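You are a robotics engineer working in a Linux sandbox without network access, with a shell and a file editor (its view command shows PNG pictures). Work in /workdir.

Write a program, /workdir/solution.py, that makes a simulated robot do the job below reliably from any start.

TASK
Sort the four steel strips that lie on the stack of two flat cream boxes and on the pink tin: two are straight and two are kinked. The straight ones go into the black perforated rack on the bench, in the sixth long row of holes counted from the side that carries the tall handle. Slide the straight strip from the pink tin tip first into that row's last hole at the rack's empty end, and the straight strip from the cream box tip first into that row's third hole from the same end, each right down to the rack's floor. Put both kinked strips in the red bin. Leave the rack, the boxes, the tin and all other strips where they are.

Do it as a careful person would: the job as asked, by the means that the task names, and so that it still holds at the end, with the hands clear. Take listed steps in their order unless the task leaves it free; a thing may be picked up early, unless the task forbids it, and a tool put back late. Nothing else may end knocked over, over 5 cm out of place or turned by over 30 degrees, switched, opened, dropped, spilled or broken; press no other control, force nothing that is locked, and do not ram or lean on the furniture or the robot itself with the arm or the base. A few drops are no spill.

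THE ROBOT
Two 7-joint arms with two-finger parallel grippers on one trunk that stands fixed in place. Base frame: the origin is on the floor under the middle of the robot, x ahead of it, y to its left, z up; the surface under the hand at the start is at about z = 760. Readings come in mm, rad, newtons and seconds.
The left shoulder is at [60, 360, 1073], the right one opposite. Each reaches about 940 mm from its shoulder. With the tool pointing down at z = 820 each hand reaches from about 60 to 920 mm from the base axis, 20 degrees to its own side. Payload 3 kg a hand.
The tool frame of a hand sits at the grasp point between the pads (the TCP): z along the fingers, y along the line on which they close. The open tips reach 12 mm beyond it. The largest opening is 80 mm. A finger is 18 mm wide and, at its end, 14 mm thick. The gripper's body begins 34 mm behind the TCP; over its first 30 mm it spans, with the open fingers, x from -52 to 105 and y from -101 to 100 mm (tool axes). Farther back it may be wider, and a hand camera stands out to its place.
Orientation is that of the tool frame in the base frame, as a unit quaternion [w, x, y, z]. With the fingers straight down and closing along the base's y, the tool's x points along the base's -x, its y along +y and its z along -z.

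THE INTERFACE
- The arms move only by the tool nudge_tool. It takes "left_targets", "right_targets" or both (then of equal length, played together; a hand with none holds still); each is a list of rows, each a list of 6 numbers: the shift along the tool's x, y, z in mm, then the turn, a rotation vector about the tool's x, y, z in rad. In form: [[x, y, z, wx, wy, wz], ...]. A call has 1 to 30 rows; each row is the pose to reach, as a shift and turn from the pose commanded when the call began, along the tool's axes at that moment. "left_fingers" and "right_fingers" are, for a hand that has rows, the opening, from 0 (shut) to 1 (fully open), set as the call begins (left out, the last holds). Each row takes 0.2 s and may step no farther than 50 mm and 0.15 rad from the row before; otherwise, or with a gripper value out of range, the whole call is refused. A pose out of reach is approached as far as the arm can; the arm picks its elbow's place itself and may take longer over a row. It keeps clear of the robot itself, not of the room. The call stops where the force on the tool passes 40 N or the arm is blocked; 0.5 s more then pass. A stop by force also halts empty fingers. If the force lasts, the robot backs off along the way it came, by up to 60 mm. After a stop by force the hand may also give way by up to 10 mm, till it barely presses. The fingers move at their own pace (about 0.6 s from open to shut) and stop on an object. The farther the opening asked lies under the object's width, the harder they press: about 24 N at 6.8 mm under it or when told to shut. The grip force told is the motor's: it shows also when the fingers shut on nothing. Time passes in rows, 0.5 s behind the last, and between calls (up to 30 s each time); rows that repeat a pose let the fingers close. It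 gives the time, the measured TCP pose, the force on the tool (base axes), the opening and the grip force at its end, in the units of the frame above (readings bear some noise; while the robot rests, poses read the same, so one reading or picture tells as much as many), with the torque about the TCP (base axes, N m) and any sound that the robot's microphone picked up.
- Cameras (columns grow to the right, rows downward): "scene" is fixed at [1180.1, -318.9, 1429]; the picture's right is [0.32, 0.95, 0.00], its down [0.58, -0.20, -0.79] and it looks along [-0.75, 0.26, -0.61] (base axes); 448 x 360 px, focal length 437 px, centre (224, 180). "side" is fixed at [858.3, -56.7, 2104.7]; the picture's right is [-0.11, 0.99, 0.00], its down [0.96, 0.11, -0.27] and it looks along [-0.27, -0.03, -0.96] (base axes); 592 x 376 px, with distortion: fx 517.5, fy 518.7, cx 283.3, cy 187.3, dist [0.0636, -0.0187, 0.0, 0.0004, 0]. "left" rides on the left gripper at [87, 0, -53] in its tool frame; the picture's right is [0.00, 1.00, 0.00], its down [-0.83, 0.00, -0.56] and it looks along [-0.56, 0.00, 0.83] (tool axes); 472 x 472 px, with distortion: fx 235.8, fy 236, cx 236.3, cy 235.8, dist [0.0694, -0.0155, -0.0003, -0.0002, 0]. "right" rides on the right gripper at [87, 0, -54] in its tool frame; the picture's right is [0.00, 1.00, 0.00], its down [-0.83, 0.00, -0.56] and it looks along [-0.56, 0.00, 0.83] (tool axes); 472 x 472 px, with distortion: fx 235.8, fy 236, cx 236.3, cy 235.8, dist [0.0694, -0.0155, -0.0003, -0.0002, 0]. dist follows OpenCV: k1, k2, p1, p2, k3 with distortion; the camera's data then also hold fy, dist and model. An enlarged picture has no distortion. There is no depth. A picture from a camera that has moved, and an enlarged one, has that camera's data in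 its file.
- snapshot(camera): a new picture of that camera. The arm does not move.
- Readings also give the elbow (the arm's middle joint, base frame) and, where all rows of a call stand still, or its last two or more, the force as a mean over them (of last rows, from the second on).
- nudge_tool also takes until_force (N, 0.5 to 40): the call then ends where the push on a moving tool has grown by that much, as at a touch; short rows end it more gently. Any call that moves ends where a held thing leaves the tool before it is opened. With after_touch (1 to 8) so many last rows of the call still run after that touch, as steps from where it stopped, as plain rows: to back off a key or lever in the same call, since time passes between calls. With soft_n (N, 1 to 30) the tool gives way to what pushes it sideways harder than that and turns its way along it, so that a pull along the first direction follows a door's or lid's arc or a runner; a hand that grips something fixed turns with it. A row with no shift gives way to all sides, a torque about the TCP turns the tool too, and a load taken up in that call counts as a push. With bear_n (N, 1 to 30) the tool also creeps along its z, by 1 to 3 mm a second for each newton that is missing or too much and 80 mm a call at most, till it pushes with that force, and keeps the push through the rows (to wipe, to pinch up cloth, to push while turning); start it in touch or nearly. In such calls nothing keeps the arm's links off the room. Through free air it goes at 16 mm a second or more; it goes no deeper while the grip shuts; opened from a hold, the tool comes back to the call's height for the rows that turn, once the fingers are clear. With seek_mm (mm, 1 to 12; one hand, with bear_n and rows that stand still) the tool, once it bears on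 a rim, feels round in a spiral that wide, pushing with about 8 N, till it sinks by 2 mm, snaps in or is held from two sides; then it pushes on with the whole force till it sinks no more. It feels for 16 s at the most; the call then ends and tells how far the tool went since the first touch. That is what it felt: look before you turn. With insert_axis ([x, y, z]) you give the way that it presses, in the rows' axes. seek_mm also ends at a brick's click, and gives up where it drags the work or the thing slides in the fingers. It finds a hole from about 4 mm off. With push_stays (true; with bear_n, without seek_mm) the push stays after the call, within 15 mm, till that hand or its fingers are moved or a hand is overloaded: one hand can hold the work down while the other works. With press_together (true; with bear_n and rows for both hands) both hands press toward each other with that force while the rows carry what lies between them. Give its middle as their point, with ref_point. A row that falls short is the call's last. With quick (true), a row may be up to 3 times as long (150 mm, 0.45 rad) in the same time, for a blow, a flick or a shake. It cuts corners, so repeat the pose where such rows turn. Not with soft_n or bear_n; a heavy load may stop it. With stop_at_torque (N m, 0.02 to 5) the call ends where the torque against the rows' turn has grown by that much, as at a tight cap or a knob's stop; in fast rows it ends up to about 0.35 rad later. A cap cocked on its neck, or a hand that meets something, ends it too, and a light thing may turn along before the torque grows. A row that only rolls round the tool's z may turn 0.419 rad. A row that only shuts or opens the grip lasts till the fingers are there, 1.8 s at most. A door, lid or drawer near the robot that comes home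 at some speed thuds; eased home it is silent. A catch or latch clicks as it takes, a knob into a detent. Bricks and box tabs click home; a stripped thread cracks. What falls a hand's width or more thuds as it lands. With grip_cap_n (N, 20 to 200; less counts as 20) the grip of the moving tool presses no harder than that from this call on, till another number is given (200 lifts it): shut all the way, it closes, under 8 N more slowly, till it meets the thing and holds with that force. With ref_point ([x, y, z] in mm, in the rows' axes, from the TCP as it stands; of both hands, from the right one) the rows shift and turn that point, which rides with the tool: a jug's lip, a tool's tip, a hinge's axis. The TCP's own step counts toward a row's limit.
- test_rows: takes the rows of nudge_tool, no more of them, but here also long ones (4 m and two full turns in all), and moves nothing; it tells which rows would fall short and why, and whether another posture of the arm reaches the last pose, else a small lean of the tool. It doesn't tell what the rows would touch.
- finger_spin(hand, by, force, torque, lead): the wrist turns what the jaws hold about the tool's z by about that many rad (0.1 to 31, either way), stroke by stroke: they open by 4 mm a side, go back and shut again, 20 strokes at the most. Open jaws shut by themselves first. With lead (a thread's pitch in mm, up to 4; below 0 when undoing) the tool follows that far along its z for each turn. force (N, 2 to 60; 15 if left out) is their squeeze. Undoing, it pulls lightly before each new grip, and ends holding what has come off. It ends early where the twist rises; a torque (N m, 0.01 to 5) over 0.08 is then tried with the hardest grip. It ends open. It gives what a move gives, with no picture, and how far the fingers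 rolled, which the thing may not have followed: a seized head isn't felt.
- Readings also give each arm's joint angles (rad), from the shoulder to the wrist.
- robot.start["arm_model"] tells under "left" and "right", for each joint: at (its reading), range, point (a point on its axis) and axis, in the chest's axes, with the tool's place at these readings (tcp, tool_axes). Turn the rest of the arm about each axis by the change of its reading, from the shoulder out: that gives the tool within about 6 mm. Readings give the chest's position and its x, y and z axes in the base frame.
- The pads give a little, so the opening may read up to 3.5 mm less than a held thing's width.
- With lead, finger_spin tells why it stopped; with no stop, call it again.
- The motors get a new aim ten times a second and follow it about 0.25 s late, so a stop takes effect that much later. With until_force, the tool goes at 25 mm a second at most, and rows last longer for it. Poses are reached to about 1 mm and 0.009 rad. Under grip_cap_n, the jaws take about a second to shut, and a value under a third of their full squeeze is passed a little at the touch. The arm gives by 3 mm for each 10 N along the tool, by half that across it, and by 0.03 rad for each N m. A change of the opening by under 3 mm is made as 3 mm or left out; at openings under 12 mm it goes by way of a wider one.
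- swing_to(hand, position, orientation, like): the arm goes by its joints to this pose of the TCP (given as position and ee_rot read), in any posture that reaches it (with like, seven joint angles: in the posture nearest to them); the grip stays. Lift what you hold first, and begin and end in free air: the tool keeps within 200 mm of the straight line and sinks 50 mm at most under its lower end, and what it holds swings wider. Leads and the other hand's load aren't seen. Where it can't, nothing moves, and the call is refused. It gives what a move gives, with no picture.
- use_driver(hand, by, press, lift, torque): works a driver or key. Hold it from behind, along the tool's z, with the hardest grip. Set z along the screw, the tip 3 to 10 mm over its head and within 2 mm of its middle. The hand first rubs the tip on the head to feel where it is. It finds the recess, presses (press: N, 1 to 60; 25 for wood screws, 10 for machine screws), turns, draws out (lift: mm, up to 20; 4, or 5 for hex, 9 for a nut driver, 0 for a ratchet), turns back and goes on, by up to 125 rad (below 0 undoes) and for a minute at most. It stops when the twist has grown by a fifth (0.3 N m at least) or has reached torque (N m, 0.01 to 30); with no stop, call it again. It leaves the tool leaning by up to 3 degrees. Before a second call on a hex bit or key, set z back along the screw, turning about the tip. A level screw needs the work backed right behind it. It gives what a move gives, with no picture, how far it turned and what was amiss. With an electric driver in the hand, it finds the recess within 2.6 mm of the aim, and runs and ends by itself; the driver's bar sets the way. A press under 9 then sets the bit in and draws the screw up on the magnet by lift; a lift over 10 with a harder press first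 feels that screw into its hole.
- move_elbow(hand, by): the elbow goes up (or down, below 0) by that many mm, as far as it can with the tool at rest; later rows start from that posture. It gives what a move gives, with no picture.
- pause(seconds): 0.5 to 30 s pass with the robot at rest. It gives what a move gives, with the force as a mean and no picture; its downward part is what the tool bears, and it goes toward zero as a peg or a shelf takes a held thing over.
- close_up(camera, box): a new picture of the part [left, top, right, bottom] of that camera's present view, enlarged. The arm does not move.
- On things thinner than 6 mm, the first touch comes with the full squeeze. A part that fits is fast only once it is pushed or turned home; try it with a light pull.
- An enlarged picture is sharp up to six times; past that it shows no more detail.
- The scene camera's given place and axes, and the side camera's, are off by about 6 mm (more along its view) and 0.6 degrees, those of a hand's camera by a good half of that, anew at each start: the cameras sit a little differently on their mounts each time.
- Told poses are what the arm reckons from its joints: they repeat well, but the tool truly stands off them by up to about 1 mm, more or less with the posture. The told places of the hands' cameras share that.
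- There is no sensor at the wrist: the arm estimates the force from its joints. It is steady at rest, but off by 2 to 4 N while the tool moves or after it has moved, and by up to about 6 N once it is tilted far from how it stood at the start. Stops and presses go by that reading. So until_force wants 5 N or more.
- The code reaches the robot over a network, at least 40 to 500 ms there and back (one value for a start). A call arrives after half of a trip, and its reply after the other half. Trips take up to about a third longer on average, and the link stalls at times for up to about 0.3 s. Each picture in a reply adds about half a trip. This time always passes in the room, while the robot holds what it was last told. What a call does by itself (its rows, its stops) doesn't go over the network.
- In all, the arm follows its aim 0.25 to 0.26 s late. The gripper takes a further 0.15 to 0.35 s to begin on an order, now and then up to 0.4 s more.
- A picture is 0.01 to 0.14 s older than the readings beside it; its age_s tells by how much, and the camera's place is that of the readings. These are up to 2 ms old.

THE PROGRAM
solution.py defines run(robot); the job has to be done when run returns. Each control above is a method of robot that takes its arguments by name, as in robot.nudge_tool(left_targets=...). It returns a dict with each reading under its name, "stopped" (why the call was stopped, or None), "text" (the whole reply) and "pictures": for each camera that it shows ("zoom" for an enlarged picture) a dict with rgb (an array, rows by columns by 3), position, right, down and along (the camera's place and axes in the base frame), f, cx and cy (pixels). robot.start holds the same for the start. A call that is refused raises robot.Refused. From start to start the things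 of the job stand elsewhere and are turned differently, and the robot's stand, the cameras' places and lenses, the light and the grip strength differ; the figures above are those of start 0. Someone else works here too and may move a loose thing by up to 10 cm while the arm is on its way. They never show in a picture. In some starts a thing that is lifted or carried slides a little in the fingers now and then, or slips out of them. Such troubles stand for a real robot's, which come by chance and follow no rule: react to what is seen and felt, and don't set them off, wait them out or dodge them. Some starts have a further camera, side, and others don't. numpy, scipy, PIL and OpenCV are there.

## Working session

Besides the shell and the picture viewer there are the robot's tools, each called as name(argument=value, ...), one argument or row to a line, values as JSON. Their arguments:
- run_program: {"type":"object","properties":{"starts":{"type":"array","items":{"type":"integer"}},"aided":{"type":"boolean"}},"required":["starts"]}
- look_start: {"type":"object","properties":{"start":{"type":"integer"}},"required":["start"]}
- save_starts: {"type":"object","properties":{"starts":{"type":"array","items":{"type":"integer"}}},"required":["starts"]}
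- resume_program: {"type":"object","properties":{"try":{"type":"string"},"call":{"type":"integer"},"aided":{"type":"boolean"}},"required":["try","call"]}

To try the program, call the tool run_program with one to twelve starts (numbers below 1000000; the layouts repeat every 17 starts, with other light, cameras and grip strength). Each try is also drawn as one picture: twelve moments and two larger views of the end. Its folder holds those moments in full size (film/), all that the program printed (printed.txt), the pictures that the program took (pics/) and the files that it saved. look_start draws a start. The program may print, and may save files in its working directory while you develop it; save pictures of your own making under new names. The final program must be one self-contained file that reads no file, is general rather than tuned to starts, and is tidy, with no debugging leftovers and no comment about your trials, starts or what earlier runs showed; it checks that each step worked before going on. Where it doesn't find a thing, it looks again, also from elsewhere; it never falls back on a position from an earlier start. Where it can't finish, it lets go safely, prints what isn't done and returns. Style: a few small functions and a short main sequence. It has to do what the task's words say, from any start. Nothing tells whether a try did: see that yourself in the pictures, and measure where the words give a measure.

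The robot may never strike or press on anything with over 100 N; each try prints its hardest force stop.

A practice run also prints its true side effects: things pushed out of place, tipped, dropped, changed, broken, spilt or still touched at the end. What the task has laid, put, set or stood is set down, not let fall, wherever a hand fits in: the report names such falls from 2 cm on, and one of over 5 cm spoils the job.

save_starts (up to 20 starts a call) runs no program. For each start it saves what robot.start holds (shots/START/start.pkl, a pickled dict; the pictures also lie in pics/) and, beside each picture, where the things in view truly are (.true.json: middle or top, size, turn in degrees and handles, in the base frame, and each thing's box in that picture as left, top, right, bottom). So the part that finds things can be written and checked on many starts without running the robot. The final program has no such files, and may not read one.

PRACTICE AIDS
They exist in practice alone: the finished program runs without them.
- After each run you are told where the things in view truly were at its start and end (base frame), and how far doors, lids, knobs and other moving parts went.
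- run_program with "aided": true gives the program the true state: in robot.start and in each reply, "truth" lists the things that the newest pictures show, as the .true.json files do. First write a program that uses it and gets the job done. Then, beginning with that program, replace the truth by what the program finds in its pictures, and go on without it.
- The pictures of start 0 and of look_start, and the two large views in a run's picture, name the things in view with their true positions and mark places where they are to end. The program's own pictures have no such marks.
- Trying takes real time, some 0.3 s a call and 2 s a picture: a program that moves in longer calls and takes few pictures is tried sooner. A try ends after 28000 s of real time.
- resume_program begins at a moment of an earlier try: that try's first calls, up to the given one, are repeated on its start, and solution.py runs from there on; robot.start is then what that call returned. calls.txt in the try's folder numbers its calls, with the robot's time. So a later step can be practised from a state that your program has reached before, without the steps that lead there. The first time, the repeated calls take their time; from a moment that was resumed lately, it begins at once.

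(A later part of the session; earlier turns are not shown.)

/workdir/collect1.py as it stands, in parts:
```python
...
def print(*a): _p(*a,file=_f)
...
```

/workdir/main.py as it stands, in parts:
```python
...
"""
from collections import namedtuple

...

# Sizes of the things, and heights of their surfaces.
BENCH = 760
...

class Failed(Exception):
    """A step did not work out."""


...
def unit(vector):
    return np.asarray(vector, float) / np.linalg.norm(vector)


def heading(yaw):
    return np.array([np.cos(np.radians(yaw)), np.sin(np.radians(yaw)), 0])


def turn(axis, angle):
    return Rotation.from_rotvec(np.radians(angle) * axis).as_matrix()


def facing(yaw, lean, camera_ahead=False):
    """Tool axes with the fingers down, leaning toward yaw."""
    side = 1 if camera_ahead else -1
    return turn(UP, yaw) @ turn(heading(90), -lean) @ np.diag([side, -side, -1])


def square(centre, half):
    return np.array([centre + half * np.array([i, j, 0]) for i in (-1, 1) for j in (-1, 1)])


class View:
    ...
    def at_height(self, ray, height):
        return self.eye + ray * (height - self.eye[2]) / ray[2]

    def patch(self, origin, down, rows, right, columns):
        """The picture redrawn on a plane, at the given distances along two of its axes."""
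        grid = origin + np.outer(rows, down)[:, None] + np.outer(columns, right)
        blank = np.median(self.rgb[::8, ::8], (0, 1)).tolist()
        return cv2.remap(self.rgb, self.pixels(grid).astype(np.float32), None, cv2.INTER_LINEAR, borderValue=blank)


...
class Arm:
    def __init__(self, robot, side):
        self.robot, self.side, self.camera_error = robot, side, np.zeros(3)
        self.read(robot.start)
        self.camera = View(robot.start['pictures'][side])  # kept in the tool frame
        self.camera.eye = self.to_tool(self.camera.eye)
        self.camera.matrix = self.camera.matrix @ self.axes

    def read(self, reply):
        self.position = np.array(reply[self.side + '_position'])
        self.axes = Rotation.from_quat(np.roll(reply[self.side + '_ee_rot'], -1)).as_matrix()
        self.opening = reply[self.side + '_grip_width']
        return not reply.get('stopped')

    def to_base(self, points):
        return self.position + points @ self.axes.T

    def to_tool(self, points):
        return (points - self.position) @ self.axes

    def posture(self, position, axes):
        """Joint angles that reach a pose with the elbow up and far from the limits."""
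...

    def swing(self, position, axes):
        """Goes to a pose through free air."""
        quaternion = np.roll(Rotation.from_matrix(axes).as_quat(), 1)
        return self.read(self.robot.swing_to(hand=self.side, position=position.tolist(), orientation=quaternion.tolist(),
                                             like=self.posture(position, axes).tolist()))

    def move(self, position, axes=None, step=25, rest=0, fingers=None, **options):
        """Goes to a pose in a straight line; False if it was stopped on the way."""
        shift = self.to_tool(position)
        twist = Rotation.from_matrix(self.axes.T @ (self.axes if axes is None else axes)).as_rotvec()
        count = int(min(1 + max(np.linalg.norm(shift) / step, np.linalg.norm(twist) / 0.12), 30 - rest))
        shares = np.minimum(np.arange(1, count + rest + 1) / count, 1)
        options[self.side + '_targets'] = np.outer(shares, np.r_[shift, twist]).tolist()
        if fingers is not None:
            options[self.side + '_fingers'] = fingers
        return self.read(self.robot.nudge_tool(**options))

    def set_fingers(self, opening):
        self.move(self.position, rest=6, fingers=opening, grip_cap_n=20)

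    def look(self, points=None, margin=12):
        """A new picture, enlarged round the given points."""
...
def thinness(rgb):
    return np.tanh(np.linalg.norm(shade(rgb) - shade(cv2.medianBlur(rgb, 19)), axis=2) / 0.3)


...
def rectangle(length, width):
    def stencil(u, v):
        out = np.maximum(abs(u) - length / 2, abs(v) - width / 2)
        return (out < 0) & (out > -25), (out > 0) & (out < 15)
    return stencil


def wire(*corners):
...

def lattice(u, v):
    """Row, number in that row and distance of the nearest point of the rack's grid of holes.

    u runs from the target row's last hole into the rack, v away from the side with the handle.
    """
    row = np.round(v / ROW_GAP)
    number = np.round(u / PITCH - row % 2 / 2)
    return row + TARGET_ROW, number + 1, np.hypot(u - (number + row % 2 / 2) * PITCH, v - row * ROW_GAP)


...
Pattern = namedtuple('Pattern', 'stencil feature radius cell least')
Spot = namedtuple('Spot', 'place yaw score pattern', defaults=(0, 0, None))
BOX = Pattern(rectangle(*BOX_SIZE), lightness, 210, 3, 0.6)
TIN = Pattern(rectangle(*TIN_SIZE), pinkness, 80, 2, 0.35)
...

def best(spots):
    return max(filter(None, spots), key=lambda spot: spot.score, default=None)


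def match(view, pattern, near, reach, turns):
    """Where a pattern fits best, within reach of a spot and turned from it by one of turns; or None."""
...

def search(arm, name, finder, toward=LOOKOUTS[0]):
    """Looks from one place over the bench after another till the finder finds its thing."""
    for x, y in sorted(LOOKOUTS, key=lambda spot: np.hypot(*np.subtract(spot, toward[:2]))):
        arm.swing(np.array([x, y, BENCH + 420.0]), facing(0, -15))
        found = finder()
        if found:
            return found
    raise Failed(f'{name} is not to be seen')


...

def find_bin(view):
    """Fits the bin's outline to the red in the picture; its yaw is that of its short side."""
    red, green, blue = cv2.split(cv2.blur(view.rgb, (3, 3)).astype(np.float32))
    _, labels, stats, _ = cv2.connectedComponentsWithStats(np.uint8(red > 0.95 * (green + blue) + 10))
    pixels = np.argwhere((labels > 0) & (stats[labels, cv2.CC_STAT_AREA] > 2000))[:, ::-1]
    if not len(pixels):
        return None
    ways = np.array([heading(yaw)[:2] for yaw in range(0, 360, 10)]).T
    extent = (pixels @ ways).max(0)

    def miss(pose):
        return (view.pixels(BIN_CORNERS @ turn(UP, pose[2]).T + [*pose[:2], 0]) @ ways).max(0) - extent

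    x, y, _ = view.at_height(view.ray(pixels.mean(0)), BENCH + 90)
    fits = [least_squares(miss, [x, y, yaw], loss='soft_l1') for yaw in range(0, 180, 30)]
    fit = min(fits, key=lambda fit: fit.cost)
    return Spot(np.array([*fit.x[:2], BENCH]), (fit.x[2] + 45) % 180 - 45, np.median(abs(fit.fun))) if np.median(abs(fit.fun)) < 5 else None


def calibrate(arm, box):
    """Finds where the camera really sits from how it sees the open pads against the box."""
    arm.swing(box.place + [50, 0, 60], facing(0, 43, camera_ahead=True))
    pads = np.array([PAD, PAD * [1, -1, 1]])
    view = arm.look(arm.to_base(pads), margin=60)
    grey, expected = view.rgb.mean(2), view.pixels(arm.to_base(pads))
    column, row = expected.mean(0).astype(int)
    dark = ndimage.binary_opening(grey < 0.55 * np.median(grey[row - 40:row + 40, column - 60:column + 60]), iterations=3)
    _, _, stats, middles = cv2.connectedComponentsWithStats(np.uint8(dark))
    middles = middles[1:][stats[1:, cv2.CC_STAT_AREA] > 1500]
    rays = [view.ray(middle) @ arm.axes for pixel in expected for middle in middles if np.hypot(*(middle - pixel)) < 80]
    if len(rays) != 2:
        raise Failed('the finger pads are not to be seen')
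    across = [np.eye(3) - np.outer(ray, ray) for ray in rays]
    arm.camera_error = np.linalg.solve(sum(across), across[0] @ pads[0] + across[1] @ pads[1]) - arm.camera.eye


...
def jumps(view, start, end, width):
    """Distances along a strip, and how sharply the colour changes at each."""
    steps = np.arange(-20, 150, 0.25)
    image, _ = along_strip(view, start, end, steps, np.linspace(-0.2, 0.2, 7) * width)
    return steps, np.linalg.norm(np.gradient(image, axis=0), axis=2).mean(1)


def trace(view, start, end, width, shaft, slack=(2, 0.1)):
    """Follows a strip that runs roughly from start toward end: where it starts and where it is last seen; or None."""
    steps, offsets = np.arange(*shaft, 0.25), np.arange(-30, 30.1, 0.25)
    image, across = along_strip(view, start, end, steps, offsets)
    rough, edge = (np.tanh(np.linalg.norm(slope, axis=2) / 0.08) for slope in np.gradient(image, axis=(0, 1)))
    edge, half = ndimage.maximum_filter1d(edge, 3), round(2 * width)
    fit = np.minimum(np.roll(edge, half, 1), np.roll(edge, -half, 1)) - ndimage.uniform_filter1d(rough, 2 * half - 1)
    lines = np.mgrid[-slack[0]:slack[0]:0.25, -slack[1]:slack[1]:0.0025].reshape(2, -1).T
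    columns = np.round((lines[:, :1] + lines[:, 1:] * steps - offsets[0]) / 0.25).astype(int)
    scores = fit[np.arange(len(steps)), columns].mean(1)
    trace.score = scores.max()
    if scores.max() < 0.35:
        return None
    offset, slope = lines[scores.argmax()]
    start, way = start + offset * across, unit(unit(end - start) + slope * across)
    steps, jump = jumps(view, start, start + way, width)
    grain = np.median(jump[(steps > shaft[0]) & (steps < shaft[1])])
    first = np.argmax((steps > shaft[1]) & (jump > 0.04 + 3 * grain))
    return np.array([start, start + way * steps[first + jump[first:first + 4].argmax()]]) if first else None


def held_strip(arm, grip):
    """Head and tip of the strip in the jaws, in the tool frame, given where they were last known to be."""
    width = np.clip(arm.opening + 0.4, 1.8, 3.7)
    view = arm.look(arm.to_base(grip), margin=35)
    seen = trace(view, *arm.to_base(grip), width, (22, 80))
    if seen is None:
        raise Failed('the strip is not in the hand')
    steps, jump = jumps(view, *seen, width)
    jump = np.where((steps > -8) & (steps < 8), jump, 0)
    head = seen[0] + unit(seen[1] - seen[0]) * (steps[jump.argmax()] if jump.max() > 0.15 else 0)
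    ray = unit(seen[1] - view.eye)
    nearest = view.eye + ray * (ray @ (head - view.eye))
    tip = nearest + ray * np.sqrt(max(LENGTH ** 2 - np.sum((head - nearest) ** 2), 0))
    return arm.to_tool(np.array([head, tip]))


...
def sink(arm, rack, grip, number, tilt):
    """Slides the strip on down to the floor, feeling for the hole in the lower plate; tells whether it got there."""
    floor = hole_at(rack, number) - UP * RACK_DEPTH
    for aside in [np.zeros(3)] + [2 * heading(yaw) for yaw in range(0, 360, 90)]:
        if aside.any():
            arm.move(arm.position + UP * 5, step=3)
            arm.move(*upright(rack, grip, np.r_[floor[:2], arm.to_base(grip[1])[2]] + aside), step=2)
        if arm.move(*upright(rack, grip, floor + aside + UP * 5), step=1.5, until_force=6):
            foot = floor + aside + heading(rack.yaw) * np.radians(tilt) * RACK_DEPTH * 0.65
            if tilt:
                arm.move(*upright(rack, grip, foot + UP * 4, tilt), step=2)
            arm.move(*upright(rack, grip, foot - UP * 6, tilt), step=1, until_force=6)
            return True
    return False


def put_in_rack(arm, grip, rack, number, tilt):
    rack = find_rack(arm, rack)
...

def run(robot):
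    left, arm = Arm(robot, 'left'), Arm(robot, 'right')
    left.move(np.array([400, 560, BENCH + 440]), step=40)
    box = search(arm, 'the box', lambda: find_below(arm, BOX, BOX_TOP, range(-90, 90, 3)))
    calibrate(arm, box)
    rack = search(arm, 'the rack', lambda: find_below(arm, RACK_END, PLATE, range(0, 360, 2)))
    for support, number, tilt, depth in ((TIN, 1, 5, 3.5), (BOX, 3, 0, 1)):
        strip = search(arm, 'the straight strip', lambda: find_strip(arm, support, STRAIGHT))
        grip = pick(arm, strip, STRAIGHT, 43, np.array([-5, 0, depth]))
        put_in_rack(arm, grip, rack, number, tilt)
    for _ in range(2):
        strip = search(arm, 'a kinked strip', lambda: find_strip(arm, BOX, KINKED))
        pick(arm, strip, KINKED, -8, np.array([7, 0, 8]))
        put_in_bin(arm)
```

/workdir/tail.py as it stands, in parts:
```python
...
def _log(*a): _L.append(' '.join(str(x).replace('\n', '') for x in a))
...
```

```bash
cd /workdir && cp main.py main_v1.py && python3 - <<'E'
s=open('main.py').read()
def rep(a,b,n=1):
    global s
    assert s.count(a)>=1,a
    s=s.replace(a,b)
def between(a,b,new):
    global s
    i=s.index(a); j=s.index(b,i) if b else len(s); s=s[:i]+new+s[j:]
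between("# Sizes of the things","class Failed",'''# The things: their sizes, and the heights of their surfaces.
BENCH = 760
LENGTH, NECK = 104.5, 7  # of a strip, and from the end of its head to its neck
PLATE, RACK_DEPTH = BENCH + 70, 40
ROWS, ROW_GAP, PITCH, HOLE_RADIUS = 13, 11.45, 13.15, 4.65
TARGET_ROW = 6
BIN_CORNERS = np.array([(i * x, j * y, BENCH + z) for x, y, z in ((74, 117, 124), (66, 105, 0))
                        for i in (-1, 1) for j in (-1, 1)])

# The hand.
PAD = np.array([0.9, 45, 1.3])  # middle of a wide open finger pad, in the tool frame
SLANT = 43  # lean of the fingers on a straight strip; the rest of a right angle then stands it up
APPROACH = -64  # yaw of the hand against the rows, which keeps it off the handle and the rack
LOOKOUTS = [(430, 130, -15), (600, 60, 0), (520, -60, -10), (450, 320, -15),
            (540, -300, -15), (420, -450, -15), (660, -380, -15)]  # x, y, lean
UP = np.array([0, 0, 1.0])


''')
rep('''def turn(axis, angle):''','''def wrap(angle, period=360):
    return (angle + period / 2) % period - period / 2


def turn(axis, angle):''')
rep('''        self.opening = reply[self.side + '_grip_width']
''','''        self.opening = reply[self.side + '_grip_width']
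        self.holds = 0.5 < self.opening < 6
''')
between("    def swing(self","    def move(self",'''    def swing(self, position, axes, detours=2):
        """Goes to a pose through free air, by way of a higher point if the direct way is refused."""
        quaternion = np.roll(Rotation.from_matrix(axes).as_quat(), 1)
        try:
            reply = self.robot.swing_to(hand=self.side, position=position.tolist(), orientation=quaternion.tolist(),
                                        like=self.posture(position, axes).tolist())
        except self.robot.Refused:
            if not detours:
                raise
            self.swing((self.position + position) / 2 + [-40, 0, 60], axes, detours - 1)
            self.swing(position, axes, detours - 1)
        else:
            if not self.read(reply):
                raise Failed('the arm was stopped on its way')

''')
between("BOX = Pattern(","def best(",'''Support = namedtuple('Support', 'pattern size height')
BOX = Support(Pattern(rectangle(220, 300), lightness, 210, 3, 0.55), np.array([220, 300]), BENCH + 96)
TIN = Support(Pattern(rectangle(80, 80), pinkness, 80, 2, 0.35), np.array([80, 80]), BENCH + 116)
STRAIGHT = [Pattern(wire((-51, 0), (51, 0)), thinness, 60, 0.75, 0.3)]
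KINKED = [Pattern(wire((-51, 0), (18, 0), (50, side)), thinness, 63, 0.75, 0.3) for side in (-20, 20)]
RACK_END = Pattern(rack_end, roundness, 114, 0.75, 0.5)
HOLE_RIMS = Pattern(hole_rims, edginess, 66, 0.3, 0.3)
HANDLE = Pattern(dark_bar, lightness, 115, 1.5, 0.2)


''')
rep("def lattice(u, v):",'''def dark_bar(u, v):
    along = (u > 10) & (u < 110)
    return along & (abs(v) > 9) & (abs(v) < 20), along & (abs(v) < 5)


def lattice(u, v):''')
between("def search(","def find_bin(",'''def search(arm, name, finder, first=0):
    """Looks from one lookout after another till the finder finds its thing."""
    for x, y, lean in sorted(LOOKOUTS, key=lambda lookout: math.dist(lookout, LOOKOUTS[first])):
        arm.swing(np.array([x, y, BENCH + 420.0]), facing(0, lean))
        found = finder(arm)
        if found:
            return found
    raise Failed(f'{name} is not to be seen')


def find_below(view, pattern, height, turns):
    return match(view, pattern, Spot(np.array([view.eye[0] + 200, view.eye[1], height])), 300, turns)


def find_top(arm, support=BOX):
    return find_below(arm.look(), support.pattern, support.height, range(-90, 90, 3))


def find_rack(arm):
    """The target row's last hole at the empty end, provided the handle stands on the side it is counted from."""
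    view = arm.look()
    rack = find_below(view, RACK_END, PLATE, range(0, 360, 2))
    if not rack:
        return None
    foot = rack.place + 316 * heading(rack.yaw) - TARGET_ROW * ROW_GAP * heading(rack.yaw + 90)
    x, y, _ = foot - view.eye
    return rack if match(view, HANDLE, Spot(foot, np.degrees(np.arctan2(y, x))), (0, 35), range(-6, 7, 2)) else None


''')
between("    fits = [least_squares(miss, [x, y, yaw]","def calibrate",'''    fit = min((least_squares(miss, [x, y, yaw], loss='soft_l1') for yaw in range(0, 180, 30)), key=lambda fit: fit.cost)
    return Spot(np.array([*fit.x[:2], BENCH]), fit.x[2]) if np.median(abs(fit.fun)) < 5 else None


''')
rep('''def find_bin(view):
    """Fits the bin's outline to the red in the picture; its yaw is that of its short side."""
''','''def find_bin(arm):
    """Fits the bin's outline to the red in a new picture; its yaw is that of its short side."""
    view = arm.look()
''')
rep("facing(0, 43, camera_ahead=True)","facing(0, SLANT, camera_ahead=True)")
rep("from collections import","import math\nfrom collections import")
rep("    trace.score = scores.max()\n    if scores.max() < 0.35:","    if scores.max() < 0.25:")
between("def held_strip(",None,'''def trace_held(arm, grip):
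    """A new picture of the strip in the jaws, and the part of it that is seen there."""
    view = arm.look(arm.to_base(grip), margin=35)
    seen = trace(view, *arm.to_base(grip), np.clip(arm.opening + 0.4, 1.8, 3.7), (22, 80))
    if seen is None or not arm.holds:
        raise Failed('the strip is not seen in the hand')
    return view, seen


def measure_grip(arm, grip):
    """Head and tip of the strip in the jaws, in the tool frame, given where they were last known to be."""
    view, (start, end) = trace_held(arm, grip)
    steps, jump = jumps(view, start, end, arm.opening)
    jump[abs(steps) > 8] = 0
    head = start + unit(end - start) * (steps[jump.argmax()] if jump.max() > 0.15 else 0)
    ray = unit(end - view.eye)
    nearest = view.eye + ray * (ray @ (head - view.eye))
    tip = nearest + ray * np.sqrt(max(LENGTH ** 2 - math.dist(head, nearest) ** 2, 0))
    return arm.to_tool(np.array([head, tip]))


def orient(view, strip):
    """Centres a lying straight strip between its ends, with its yaw from the end with the neck to the tip."""
    way = heading(strip.yaw)
    steps, jump = jumps(view, strip.place - way * LENGTH / 2, strip.place, 4)
    shifts, blurred = np.arange(-6, 6, 0.25), ndimage.gaussian_filter1d(jump, 3)
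    shift = shifts[np.argmax(np.interp(shifts, steps, blurred) * np.interp(shifts + LENGTH, steps, blurred))]
    near, far = (jump[abs(steps - shift - neck) < 2.5].mean() for neck in (NECK, LENGTH - NECK))
    if max(near, far) < 2 * min(near, far):
        raise Failed("the strip's head cannot be told from its tip")
    return strip._replace(place=strip.place + way * shift, yaw=strip.yaw + (180 if far > near else 0))


def examine(arm, strip, shapes):
    """Looks closely at a lying strip, and makes sure that it is of the kind that is wanted."""
    view = arm.look(strip.place + np.outer([-75, 75], heading(strip.yaw)))
    strip = best(match(view, shape, strip, 25, np.r_[-6:6.1:0.5, 174:186.1:0.5]) for shape in STRAIGHT + KINKED)
    if not strip or strip.pattern not in shapes:
        raise Failed('no such strip lies there')
    return orient(view, strip) if shapes is STRAIGHT else strip


# ---------------------------------------------------------------- taking a strip

def find_strip(arm, support, shapes):
    """The support's top and the best fit of the shapes on it; or None."""
    top = find_top(arm, support)
    if not top:
        return None
    view = arm.look(square(top.place, support.size.max() / 2 + 25))
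    level = top._replace(place=top.place + UP * 1.5)
    strip = best(match(view, shape, level, support.size / 2 - 5, range(0, 360, 2)) for shape in shapes)
    return strip and (top, strip)


def overhang(point, top, support):
    """How far a point lies beyond the edge of a support."""
    return max(abs((point - top.place) @ turn(UP, top.yaw))[:2] - support.size / 2)


def free_edge(arm, top, support):
    """A clear place for a strip that points away from the robot, with its head over the support's near edge."""
    view = arm.look(square(top.place, support.size.max() / 2 + 25))
    lanes = []
    for y in range(-120, 121, 10):
        line = top.place + [0, y, 0] + np.outer(np.arange(-200, 1), heading(0))
        if overhang(line[-1], top, support) < -25:
            edge = next(point for point in line if overhang(point, top, support) < 0)
            lane = view.patch(edge, heading(0), np.arange(8, 70), heading(90), np.arange(-28, 28))
            lanes.append(Spot(edge + heading(0) * (LENGTH / 2 - 17), score=-thinness(lane).mean() - abs(y) / 5000))
    return best(lanes).place


def lay_at(arm, strip, place):
    """Pinches a strip that lies flat, and lays it down at a place, pointing away from the robot."""
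    yaw = strip.yaw % 180
    arm.swing(strip.place + UP * 60, facing(yaw, 0))
    arm.set_fingers(0.2)
    arm.move(strip.place + UP * 18, step=10)
    arm.move(strip.place + UP * 4, step=1, until_force=6)
    arm.move(arm.position + UP * 0.5)
    height = arm.position[2] - place[2]
    arm.set_fingers(0)
    arm.move(arm.position + UP * 12, step=4)
    for share in (0.5, 1):
        arm.move(arm.position, facing(yaw - share * wrap(strip.yaw), 0))
    arm.move(place + UP * (height + 12), step=15)
    arm.move(place + UP * (height + 1), step=2, until_force=6)
    arm.set_fingers(0.2)
    arm.move(arm.position + UP * 80)


def ready_strip(arm, support, shapes):
    """Finds a strip whose head overhangs toward the robot; one that lies otherwise is first laid so."""
    for _ in range(3):
        top, strip = search(arm, 'the strip', lambda arm: find_strip(arm, support, shapes))
        lookout = arm.position, arm.axes
        arm.swing(strip.place + [60, 0, 100], facing(0, -20))
        strip = examine(arm, strip, shapes)
        if abs(wrap(strip.yaw)) < 20 and overhang(strip.place - heading(strip.yaw) * LENGTH / 2, top, support) > 7:
            return strip
        arm.swing(*lookout)
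        lay_at(arm, strip, free_edge(arm, top, support))
    raise Failed("the strip's head cannot be reached")


def pick(arm, strip, shapes):
    """Takes a strip by its overhanging head; gives its head and tip in the tool frame."""
    lean, head = (SLANT, np.array([-5, 0, 3])) if shapes is STRAIGHT else (-8, np.array([7, 0, 8]))

    def pose(height):
        axes = facing(strip.yaw, lean, camera_ahead=lean > 0)
        return strip.place - heading(strip.yaw) * LENGTH / 2 - axes @ head + UP * height, axes

    arm.swing(*pose(100))
    arm.move(*pose(35 if lean > 0 else 45), rest=2, fingers=1)
    strip = examine(arm, strip, shapes)
    if abs(wrap(strip.yaw)) > 30:
        raise Failed('the strip has been turned')
    arm.set_fingers(0.25)
    arm.move(*pose(20))
    arm.move(*pose(0), step=5, until_force=8)
    arm.taken_at = arm.position, arm.axes
    arm.set_fingers(0)
    arm.move(*pose(30), step=10)
    arm.move(*pose(150), step=20)
    if not arm.holds:
        raise Failed('the fingers did not get hold of the strip')
    return np.array([head, head + heading(strip.yaw) @ pose(0)[1] * LENGTH])


def let_go(arm):
    """Lifts the hand clear, and lays a strip that it still holds back where it took it."""
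    arm.move(np.r_[arm.position[:2], max(arm.position[2], BENCH + 250)], step=10)
    if arm.holds:
        position, axes = arm.taken_at
        arm.swing(position + UP * 150, axes)
        arm.move(position + UP * 30, axes)
        arm.move(position + UP, axes, step=2, until_force=6)
        arm.set_fingers(0.25)
        arm.move(position + UP * 150)
    arm.set_fingers(1)


# ---------------------------------------------------------------- into the rack

def hole_at(rack, number):
    return rack.place + heading(rack.yaw) * PITCH * (number - 1)


def refit_rack(view, pattern, rack, reach, turns, rises):
    return best(match(view, pattern, Spot(np.r_[rack.place[:2], PLATE + rise], rack.yaw), reach, turns) for rise in rises)


def count_holes(arm, rack):
    """Counts the rows and the holes again, from right over the rack's empty end."""
    arm.swing(rack.place + UP * 190 - heading(rack.yaw + APPROACH) * 10, facing(rack.yaw + APPROACH, 20))
    rack = refit_rack(arm.look(square(hole_at(rack, 3), 95)), RACK_END, rack, 50, range(-5, 6), (-2, 0, 2))
    if not rack or rack.score < 0.75:
        raise Failed("the rack's end is not where it was")
    return rack


def upright(rack, grip, tip, tilt=0):
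    """The pose that stands the strip on its tip at a point, with its head tilted toward the rack's end."""
    axes = facing(rack.yaw + APPROACH, 90 - SLANT)
    plumb = Rotation.from_rotvec(np.cross(axes @ unit(grip[1] - grip[0]), -UP)).as_matrix()
    axes = turn(heading(rack.yaw - 90), tilt) @ plumb @ axes
    return tip - axes @ grip[1], axes


def aim(arm, rack, grip, number):
    """Hovers with the tip over a hole till new measurements of strip and rack agree that it is there."""
    for _ in range(4):
        arm.move(*upright(rack, grip, hole_at(rack, number) + UP * 12), step=15, rest=1)
        grip = measure_grip(arm, grip)
        rack = refit_rack(arm.look(square(hole_at(rack, 2), 28)), HOLE_RIMS, rack, 5.5, (-1, 0, 1), np.r_[-4:4.1:0.5])
        if not rack:
            raise Failed('the holes are not to be seen')
        if math.dist(arm.to_base(grip[1]), hole_at(rack, number) + UP * 12) < 2:
            break
    return rack, grip


def enter(arm, rack, grip, number):
    """Lowers the tip into a hole, and tells whether the strip is seen to go into that very one."""
    hole = hole_at(rack, number)
    if not all(arm.move(*upright(rack, grip, hole + UP * height), step=1.5, until_force=6) for height in (4, -10)):
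        return False
    view, (_, end) = trace_held(arm, grip)
    near_rim = hole - heading(rack.yaw + APPROACH) * HOLE_RADIUS
    return math.dist(view.at_height(end - view.eye, hole[2]), near_rim) < PITCH / 2


def sink(arm, rack, grip, number, tilt):
    """Slides the strip on to the floor, feeling for the hole in the lower plate; tells whether it got through."""
    floor = hole_at(rack, number) - UP * RACK_DEPTH
    for foot in [floor] + [floor + 2 * heading(yaw) for yaw in range(0, 360, 90)]:
        if foot is not floor:
            arm.move(arm.position + UP * 5, step=3)
            arm.move(*upright(rack, grip, np.r_[foot[:2], arm.to_base(grip[1])[2]]), step=2)
        if arm.move(*upright(rack, grip, foot + UP * 5), step=1.5, until_force=6):
            foot = foot + heading(rack.yaw) * np.radians(tilt) * RACK_DEPTH * 0.65
            arm.move(*upright(rack, grip, foot + UP * 4, tilt), step=2)
            arm.move(*upright(rack, grip, foot - UP * 6, tilt), step=1, until_force=6)
            return True
    return False


def stands_in(arm, hole):
    """Whether a strip is seen to stand in a hole, no higher than one that is down on the floor."""
    view = arm.look(np.array([hole, hole + UP * 75]), margin=25)
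    traces = (trace(view, hole, hole + UP, width, (6, 45), slack=(5, 0.28)) for width in (3.7, 2.8, 2))
    return any(seen is not None and seen[1, 2] < hole[2] - RACK_DEPTH + LENGTH + 4 for seen in traces)


def put_in_rack(arm, support, number, tilt=0):
    """Stands the straight strip from a support in a hole of the target row, counted from the empty end."""
    rack = search(arm, 'the rack', find_rack, first=1)
    grip = pick(arm, ready_strip(arm, support, STRAIGHT), STRAIGHT)
    rack = count_holes(arm, rack)
    arm.swing(*upright(rack, grip, hole_at(rack, number) + UP * 85))
    for _ in range(4):
        rack, grip = aim(arm, rack, grip, number)
        if enter(arm, rack, grip, number) and sink(arm, rack, grip, number, tilt):
            break
        arm.move(arm.position + UP * (PLATE + 12 - arm.to_base(grip[1])[2]), step=6)
    else:
        raise Failed('the strip does not go into its hole')
    arm.set_fingers(0.3)
    arm.move(arm.to_base(-60 * UP), step=15)
    if not stands_in(arm, hole_at(rack, number)):
        raise Failed('the strip is not seen to stand in its hole')
    arm.move(arm.position + UP * 90, fingers=1)


# ---------------------------------------------------------------- into the bin

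def over_bin(tray, height):
    """The pose that holds a kinked strip across the bin, sloping down, with the hand's width along the bin."""
    return tray.place - heading(tray.yaw) * 38 + UP * height, facing(tray.yaw, -28)


def hover_over_bin(arm):
    """Goes over the bin till a new picture from there shows it where the hand is."""
    tray = search(arm, 'the bin', find_bin, first=4)
    tray = tray._replace(yaw=45 + wrap(tray.yaw - 45, 180))
    for _ in range(4):
        arm.swing(*over_bin(tray, 230))
        seen = find_bin(arm) or search(arm, 'the bin', find_bin, first=4)
        turned = wrap(seen.yaw - tray.yaw, 180)
        tray = seen._replace(yaw=tray.yaw + turned)
        if math.dist(arm.position, over_bin(tray, 230)[0]) < 10 and abs(turned) < 5:
            return tray
    raise Failed('the bin cannot be made out')


def put_in_bin(arm):
    """Lays a kinked strip from the box on the floor of the bin."""
    pick(arm, ready_strip(arm, BOX, KINKED), KINKED)
    for _ in range(3):
        tray = hover_over_bin(arm)
        if not arm.holds:
            raise Failed('the strip slipped out of the hand')
        arm.move(*over_bin(tray, 190))
        if arm.move(*over_bin(tray, 70), step=5, until_force=10):
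            arm.move(*over_bin(tray, 45), step=4, until_force=7)
            arm.set_fingers(0.25)
        arm.move(*over_bin(tray, 225), step=20, fingers=None if arm.holds else 1)
        view = arm.look(square(tray.place, 90))
        arm.set_fingers(0)
        if not arm.holds:
            break
    floor = tray._replace(place=tray.place + UP * 6)
    if arm.holds or not any(match(view, shape, floor, (40, 70), range(0, 360, 3)) for shape in KINKED):
        raise Failed('the strip is not seen in the bin')
    arm.set_fingers(1)


# ---------------------------------------------------------------- the job

def attempt(arm, name, step, *details):
    """Tries a step up to three times, and says so if it stays undone."""
    reasons = []
    for _ in range(3):
        try:
            step(arm, *details)
            return True
        except (Failed, arm.robot.Refused) as reason:
            reasons.append(str(reason))
        try:
            let_go(arm)
        except (Failed, arm.robot.Refused) as reason:
            reasons.append(f'the strip cannot be laid back: {reason}')
            break
    print(f'Not done: {name} ({"; ".join(reasons)})')
    return False


def get_ready(arm):
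    Arm(arm.robot, 'left').move(np.array([400, 560, BENCH + 440]), step=40)
    calibrate(arm, search(arm, 'the box', find_top))


def run(robot):
    arm = Arm(robot, 'right')
    if attempt(arm, 'all four strips', get_ready):
        # The first strip is left leaning toward the rack's end, out of the fingers' way for the second.
        attempt(arm, 'straight strip from the tin into the last hole', put_in_rack, TIN, 1, 5)
        attempt(arm, 'straight strip from the box into the third hole', put_in_rack, BOX, 3)
        attempt(arm, 'first kinked strip into the bin', put_in_bin)
        attempt(arm, 'second kinked strip into the bin', put_in_bin)
''')
rep('''def get_ready(arm):
    Arm(arm.robot, 'left').move(np.array([400, 560, BENCH + 440]), step=40)
    calibrate(arm, search(arm, 'the box', find_top))


def run(robot):
    arm = Arm(robot, 'right')
    if attempt(arm, 'all four strips', get_ready):''','''def run(robot):
    Arm(robot, 'left').move(np.array([400, 560, BENCH + 440]), step=40)  # out of the way
    arm = Arm(robot, 'right')
    if attempt(arm, 'all four strips', calibrate):''')
rep('''def calibrate(arm, box):
    """Finds where the camera really sits from how it sees the open pads against the box."""
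''','''def calibrate(arm):
    """Finds where the camera really sits from how it sees the open pads against the box."""
    box = search(arm, 'the box', find_top)
''')
rep("        self.robot, self.side, self.camera_error = robot, side, np.zeros(3)\n","        self.robot, self.side = robot, side\n        self.camera_error, self.taken_at = np.zeros(3), None\n")
open('main.py','w').write(s)
E
cat > build.py <<'E'
import sys
s=open('main.py').read()
def dbg(a,expr):
    global s
    assert s.count(a)==1,a
    ind=a[:len(a)-len(a.lstrip())]
    s=s.replace(a,f"{ind}_log('  ##',{expr})\n{a}")
dbg("    if scores.max() < 0.25:","'trace%d %.2f'%(shaft[1],scores.max())")
dbg("    if max(near, far) < 2 * min","'neck %.2f'%(max(near,far)/min(near,far)),'shift %.2f'%shift")
dbg("    return math.dist(view.at_height(end","'entry %.2f'%math.dist(view.at_height(end - view.eye, hole[2]), near_rim)")
dbg("        if abs(wrap(strip.yaw)) < 20 and","'overhang%d %.1f'%(support.height,overhang(strip.place - heading(strip.yaw) * LENGTH / 2, top, support))")
dbg("    return Spot(np.array([*fit.x[:2], BENCH])","'binres %.2f'%np.median(abs(fit.fun))")
dbg("    return rack if match(view, HANDLE","'handle %.2f'%match(view, HANDLE._replace(least=-9), Spot(foot, np.degrees(np.arctan2(y, x))), (0, 35), range(-6, 7, 2)).score")
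dbg("            return True\n    return False\n\n\ndef stands","'floor %.1f'%(arm.to_base(grip[1])[2]-floor[2])")
t=open('tail.py').read()
extra=open(sys.argv[1]).read() if len(sys.argv)>1 else ''
open('solution.py','w').write(s+extra+t)
E
sed -i "s/^for _n in '.*'.split/for _n in 'find_top find_rack find_bin measure_grip examine free_edge lay_at let_go ready_strip pick count_holes aim enter sink stands_in put_in_rack put_in_bin'.split/" tail.py
cat > stats.py <<'E'
import re,sys,glob,numpy as np,collections
A=collections.defaultdict(list)
for d in sys.argv[1:]:
    L=open(d+'/log.txt').read().split('\n')
    for i,l in enumerate(L):
        m=re.match(r'  >> (\w+) .*Spot\(\[(.*?)\].*score (\d\.\d+)',l)
        if m and m[1]!='find_bin': A[m[1]+('@%d'%round(float(m[2].split()[2])/10) if m[1] not in('aim','count_holes') else '')].append(float(m[3]))
        if l.startswith('  ##'):
            w=l.split()[1:]
            for a,b in zip(w[::2],w[1::2]): A[a].append(float(b))
        if re.search(r'>> (enter|sink|stands_in) False|!!|REFUSED|>> find\w+ None|lay_at|Traceback',l) or ('STOP' in l and not L[i+1].startswith('  ## floor')): print(d[5:],l[:190])
        m=re.search(r' w (-?[\d.]+) ([\d.]+)',l)
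        if m and float(m[1])<6: A['width' if float(m[1])>.5 else 'empty'].append(float(m[1])); A['grip'].append(float(m[2]))
for k,v in A.items(): print(f'{k}: n={len(v)} {min(v):.2f}/{np.median(v):.2f}/{max(v):.2f}',end='; ')
E
python3 build.py && python3 -c "import solution" && wc -l main.py && awk 'length>120' main.py
```

```text
693 main.py
    dark = ndimage.binary_opening(grey < 0.55 * np.median(grey[row - 40:row + 40, column - 60:column + 60]), iterations=3)
    return best(match(view, pattern, Spot(np.r_[rack.place[:2], PLATE + rise], rack.yaw), reach, turns) for rise in rises)
```

run_program(
  starts=[1010,1013],
)

```text
start 1010: the program ran to its end; ended at 264 s after 133 calls; force stops 0; side effects: none; picture: runs/014_start1010/film.png
truly, at the start (base frame, mm): steel strip middle [517.0, -60.0, 877.0], turned 0.0 degrees; rack hole 48 in row 6 top [767.0, -79.0, 790.0], turned -88.0 degrees; steel strip middle [434.0, 195.0, 857.0], turned 0.0 degrees; rack hole 46 in row 6 top [766.0, -52.0, 790.0], turned -88.0 degrees; kinked reject strip middle [434.0, 45.0, 857.0], turned 0.0 degrees; red reject bin middle [486.0, -460.0, 822.0], turned 90.0 degrees; kinked reject strip middle [434.0, 115.0, 857.0], turned 0.0 degrees; lid middle [520.0, -50.0, 867.0], turned -90.0 degrees; flat packing box middle [510.0, 180.0, 832.0], turned -90.0 degrees; perforated coating rack middle [746.0, 234.0, 1189.0], turned -88.0 degrees; tea tin middle [520.0, -50.0, 816.0], turned -90.0 degrees; flat packing box middle [510.0, 180.0, 784.0], turned -90.0 degrees; steel strip middle [767.0, 380.0, 841.0], turned 32.0 degrees; steel strip middle [772.0, 391.0, 841.0], turned 92.0 degrees; steel strip middle [784.0, 371.0, 841.0], turned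 92.0 degrees; steel strip middle [790.0, 362.0, 841.0], turned 152.0 degrees
truly, at the end (base frame, mm): steel strip middle [767.0, -85.0, 841.0], turned 84.0 degrees; rack hole 48 in row 6 top [767.0, -79.0, 790.0], turned -88.0 degrees; steel strip middle [763.0, -55.0, 842.0], turned 55.0 degrees; rack hole 46 in row 6 top [766.0, -52.0, 790.0], turned -88.0 degrees; kinked reject strip middle [494.0, -457.0, 765.0], turned 89.0 degrees; red reject bin middle [486.0, -460.0, 822.0], turned 90.0 degrees; kinked reject strip middle [488.0, -461.0, 765.0], turned 64.0 degrees; steel strip middle [736.0, -254.0, 761.0], turned 57.0 degrees; steel strip middle [759.0, -251.0, 761.0], turned 64.0 degrees; steel strip middle [745.0, -216.0, 761.0], turned 49.0 degrees

start 1013: the program ran to its end; ended at 174 s after 130 calls; force stops 0; side effects: none; picture: runs/014_start1013/film.png
truly, at the start (base frame, mm): steel strip middle [567.0, 40.0, 877.0], turned 0.0 degrees; rack hole 48 in row 6 top [817.0, 21.0, 790.0], turned -88.0 degrees; steel strip middle [484.0, 295.0, 857.0], turned 0.0 degrees; rack hole 46 in row 6 top [816.0, 47.0, 790.0], turned -88.0 degrees; kinked reject strip middle [484.0, 145.0, 857.0], turned 0.0 degrees; red reject bin middle [578.0, -354.0, 822.0], turned 41.0 degrees; kinked reject strip middle [484.0, 215.0, 857.0], turned 0.0 degrees; flat packing box middle [560.0, 280.0, 832.0], turned -90.0 degrees; lid middle [570.0, 50.0, 867.0], turned -90.0 degrees; flat packing box middle [560.0, 280.0, 784.0], turned -90.0 degrees; tea tin middle [570.0, 50.0, 816.0], turned -90.0 degrees; steel strip middle [786.0, -154.0, 761.0], turned 57.0 degrees; steel strip middle [795.0, -116.0, 761.0], turned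 49.0 degrees; steel strip middle [809.0, -151.0, 761.0], turned 64.0 degrees; perforated coating rack middle [796.0, 334.0, 1189.0], turned -88.0 degrees; steel strip middle [800.0, -88.0, 761.0], turned 36.0 degrees
truly, at the end (base frame, mm): steel strip middle [817.0, 16.0, 842.0], turned 100.0 degrees; rack hole 48 in row 6 top [817.0, 21.0, 790.0], turned -88.0 degrees; steel strip middle [484.0, 295.0, 857.0], turned 0.0 degrees; rack hole 46 in row 6 top [816.0, 47.0, 790.0], turned -88.0 degrees; kinked reject strip middle [484.0, 145.0, 857.0], turned 0.0 degrees; red reject bin middle [578.0, -354.0, 822.0], turned 41.0 degrees; kinked reject strip middle [484.0, 215.0, 857.0], turned 0.0 degrees; lid middle [570.0, 50.0, 867.0], turned -90.0 degrees; flat packing box middle [560.0, 280.0, 832.0], turned -90.0 degrees; flat packing box middle [560.0, 280.0, 784.0], turned -90.0 degrees; tea tin middle [570.0, 50.0, 816.0], turned -90.0 degrees; perforated coating rack middle [796.0, 334.0, 1189.0], turned -88.0 degrees
Not done: straight strip from the box into the third hole (it found no way there; nothing moved; it found no way there; nothing moved; it found no way there; nothing moved)
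Not done: first kinked strip into the bin (it found no way there; nothing moved; it found no way there; nothing moved; it found no way there; nothing moved)
Not done: second kinked strip into the bin (it found no way there; nothing moved; it found no way there; nothing moved; it found no way there; nothing moved)
```

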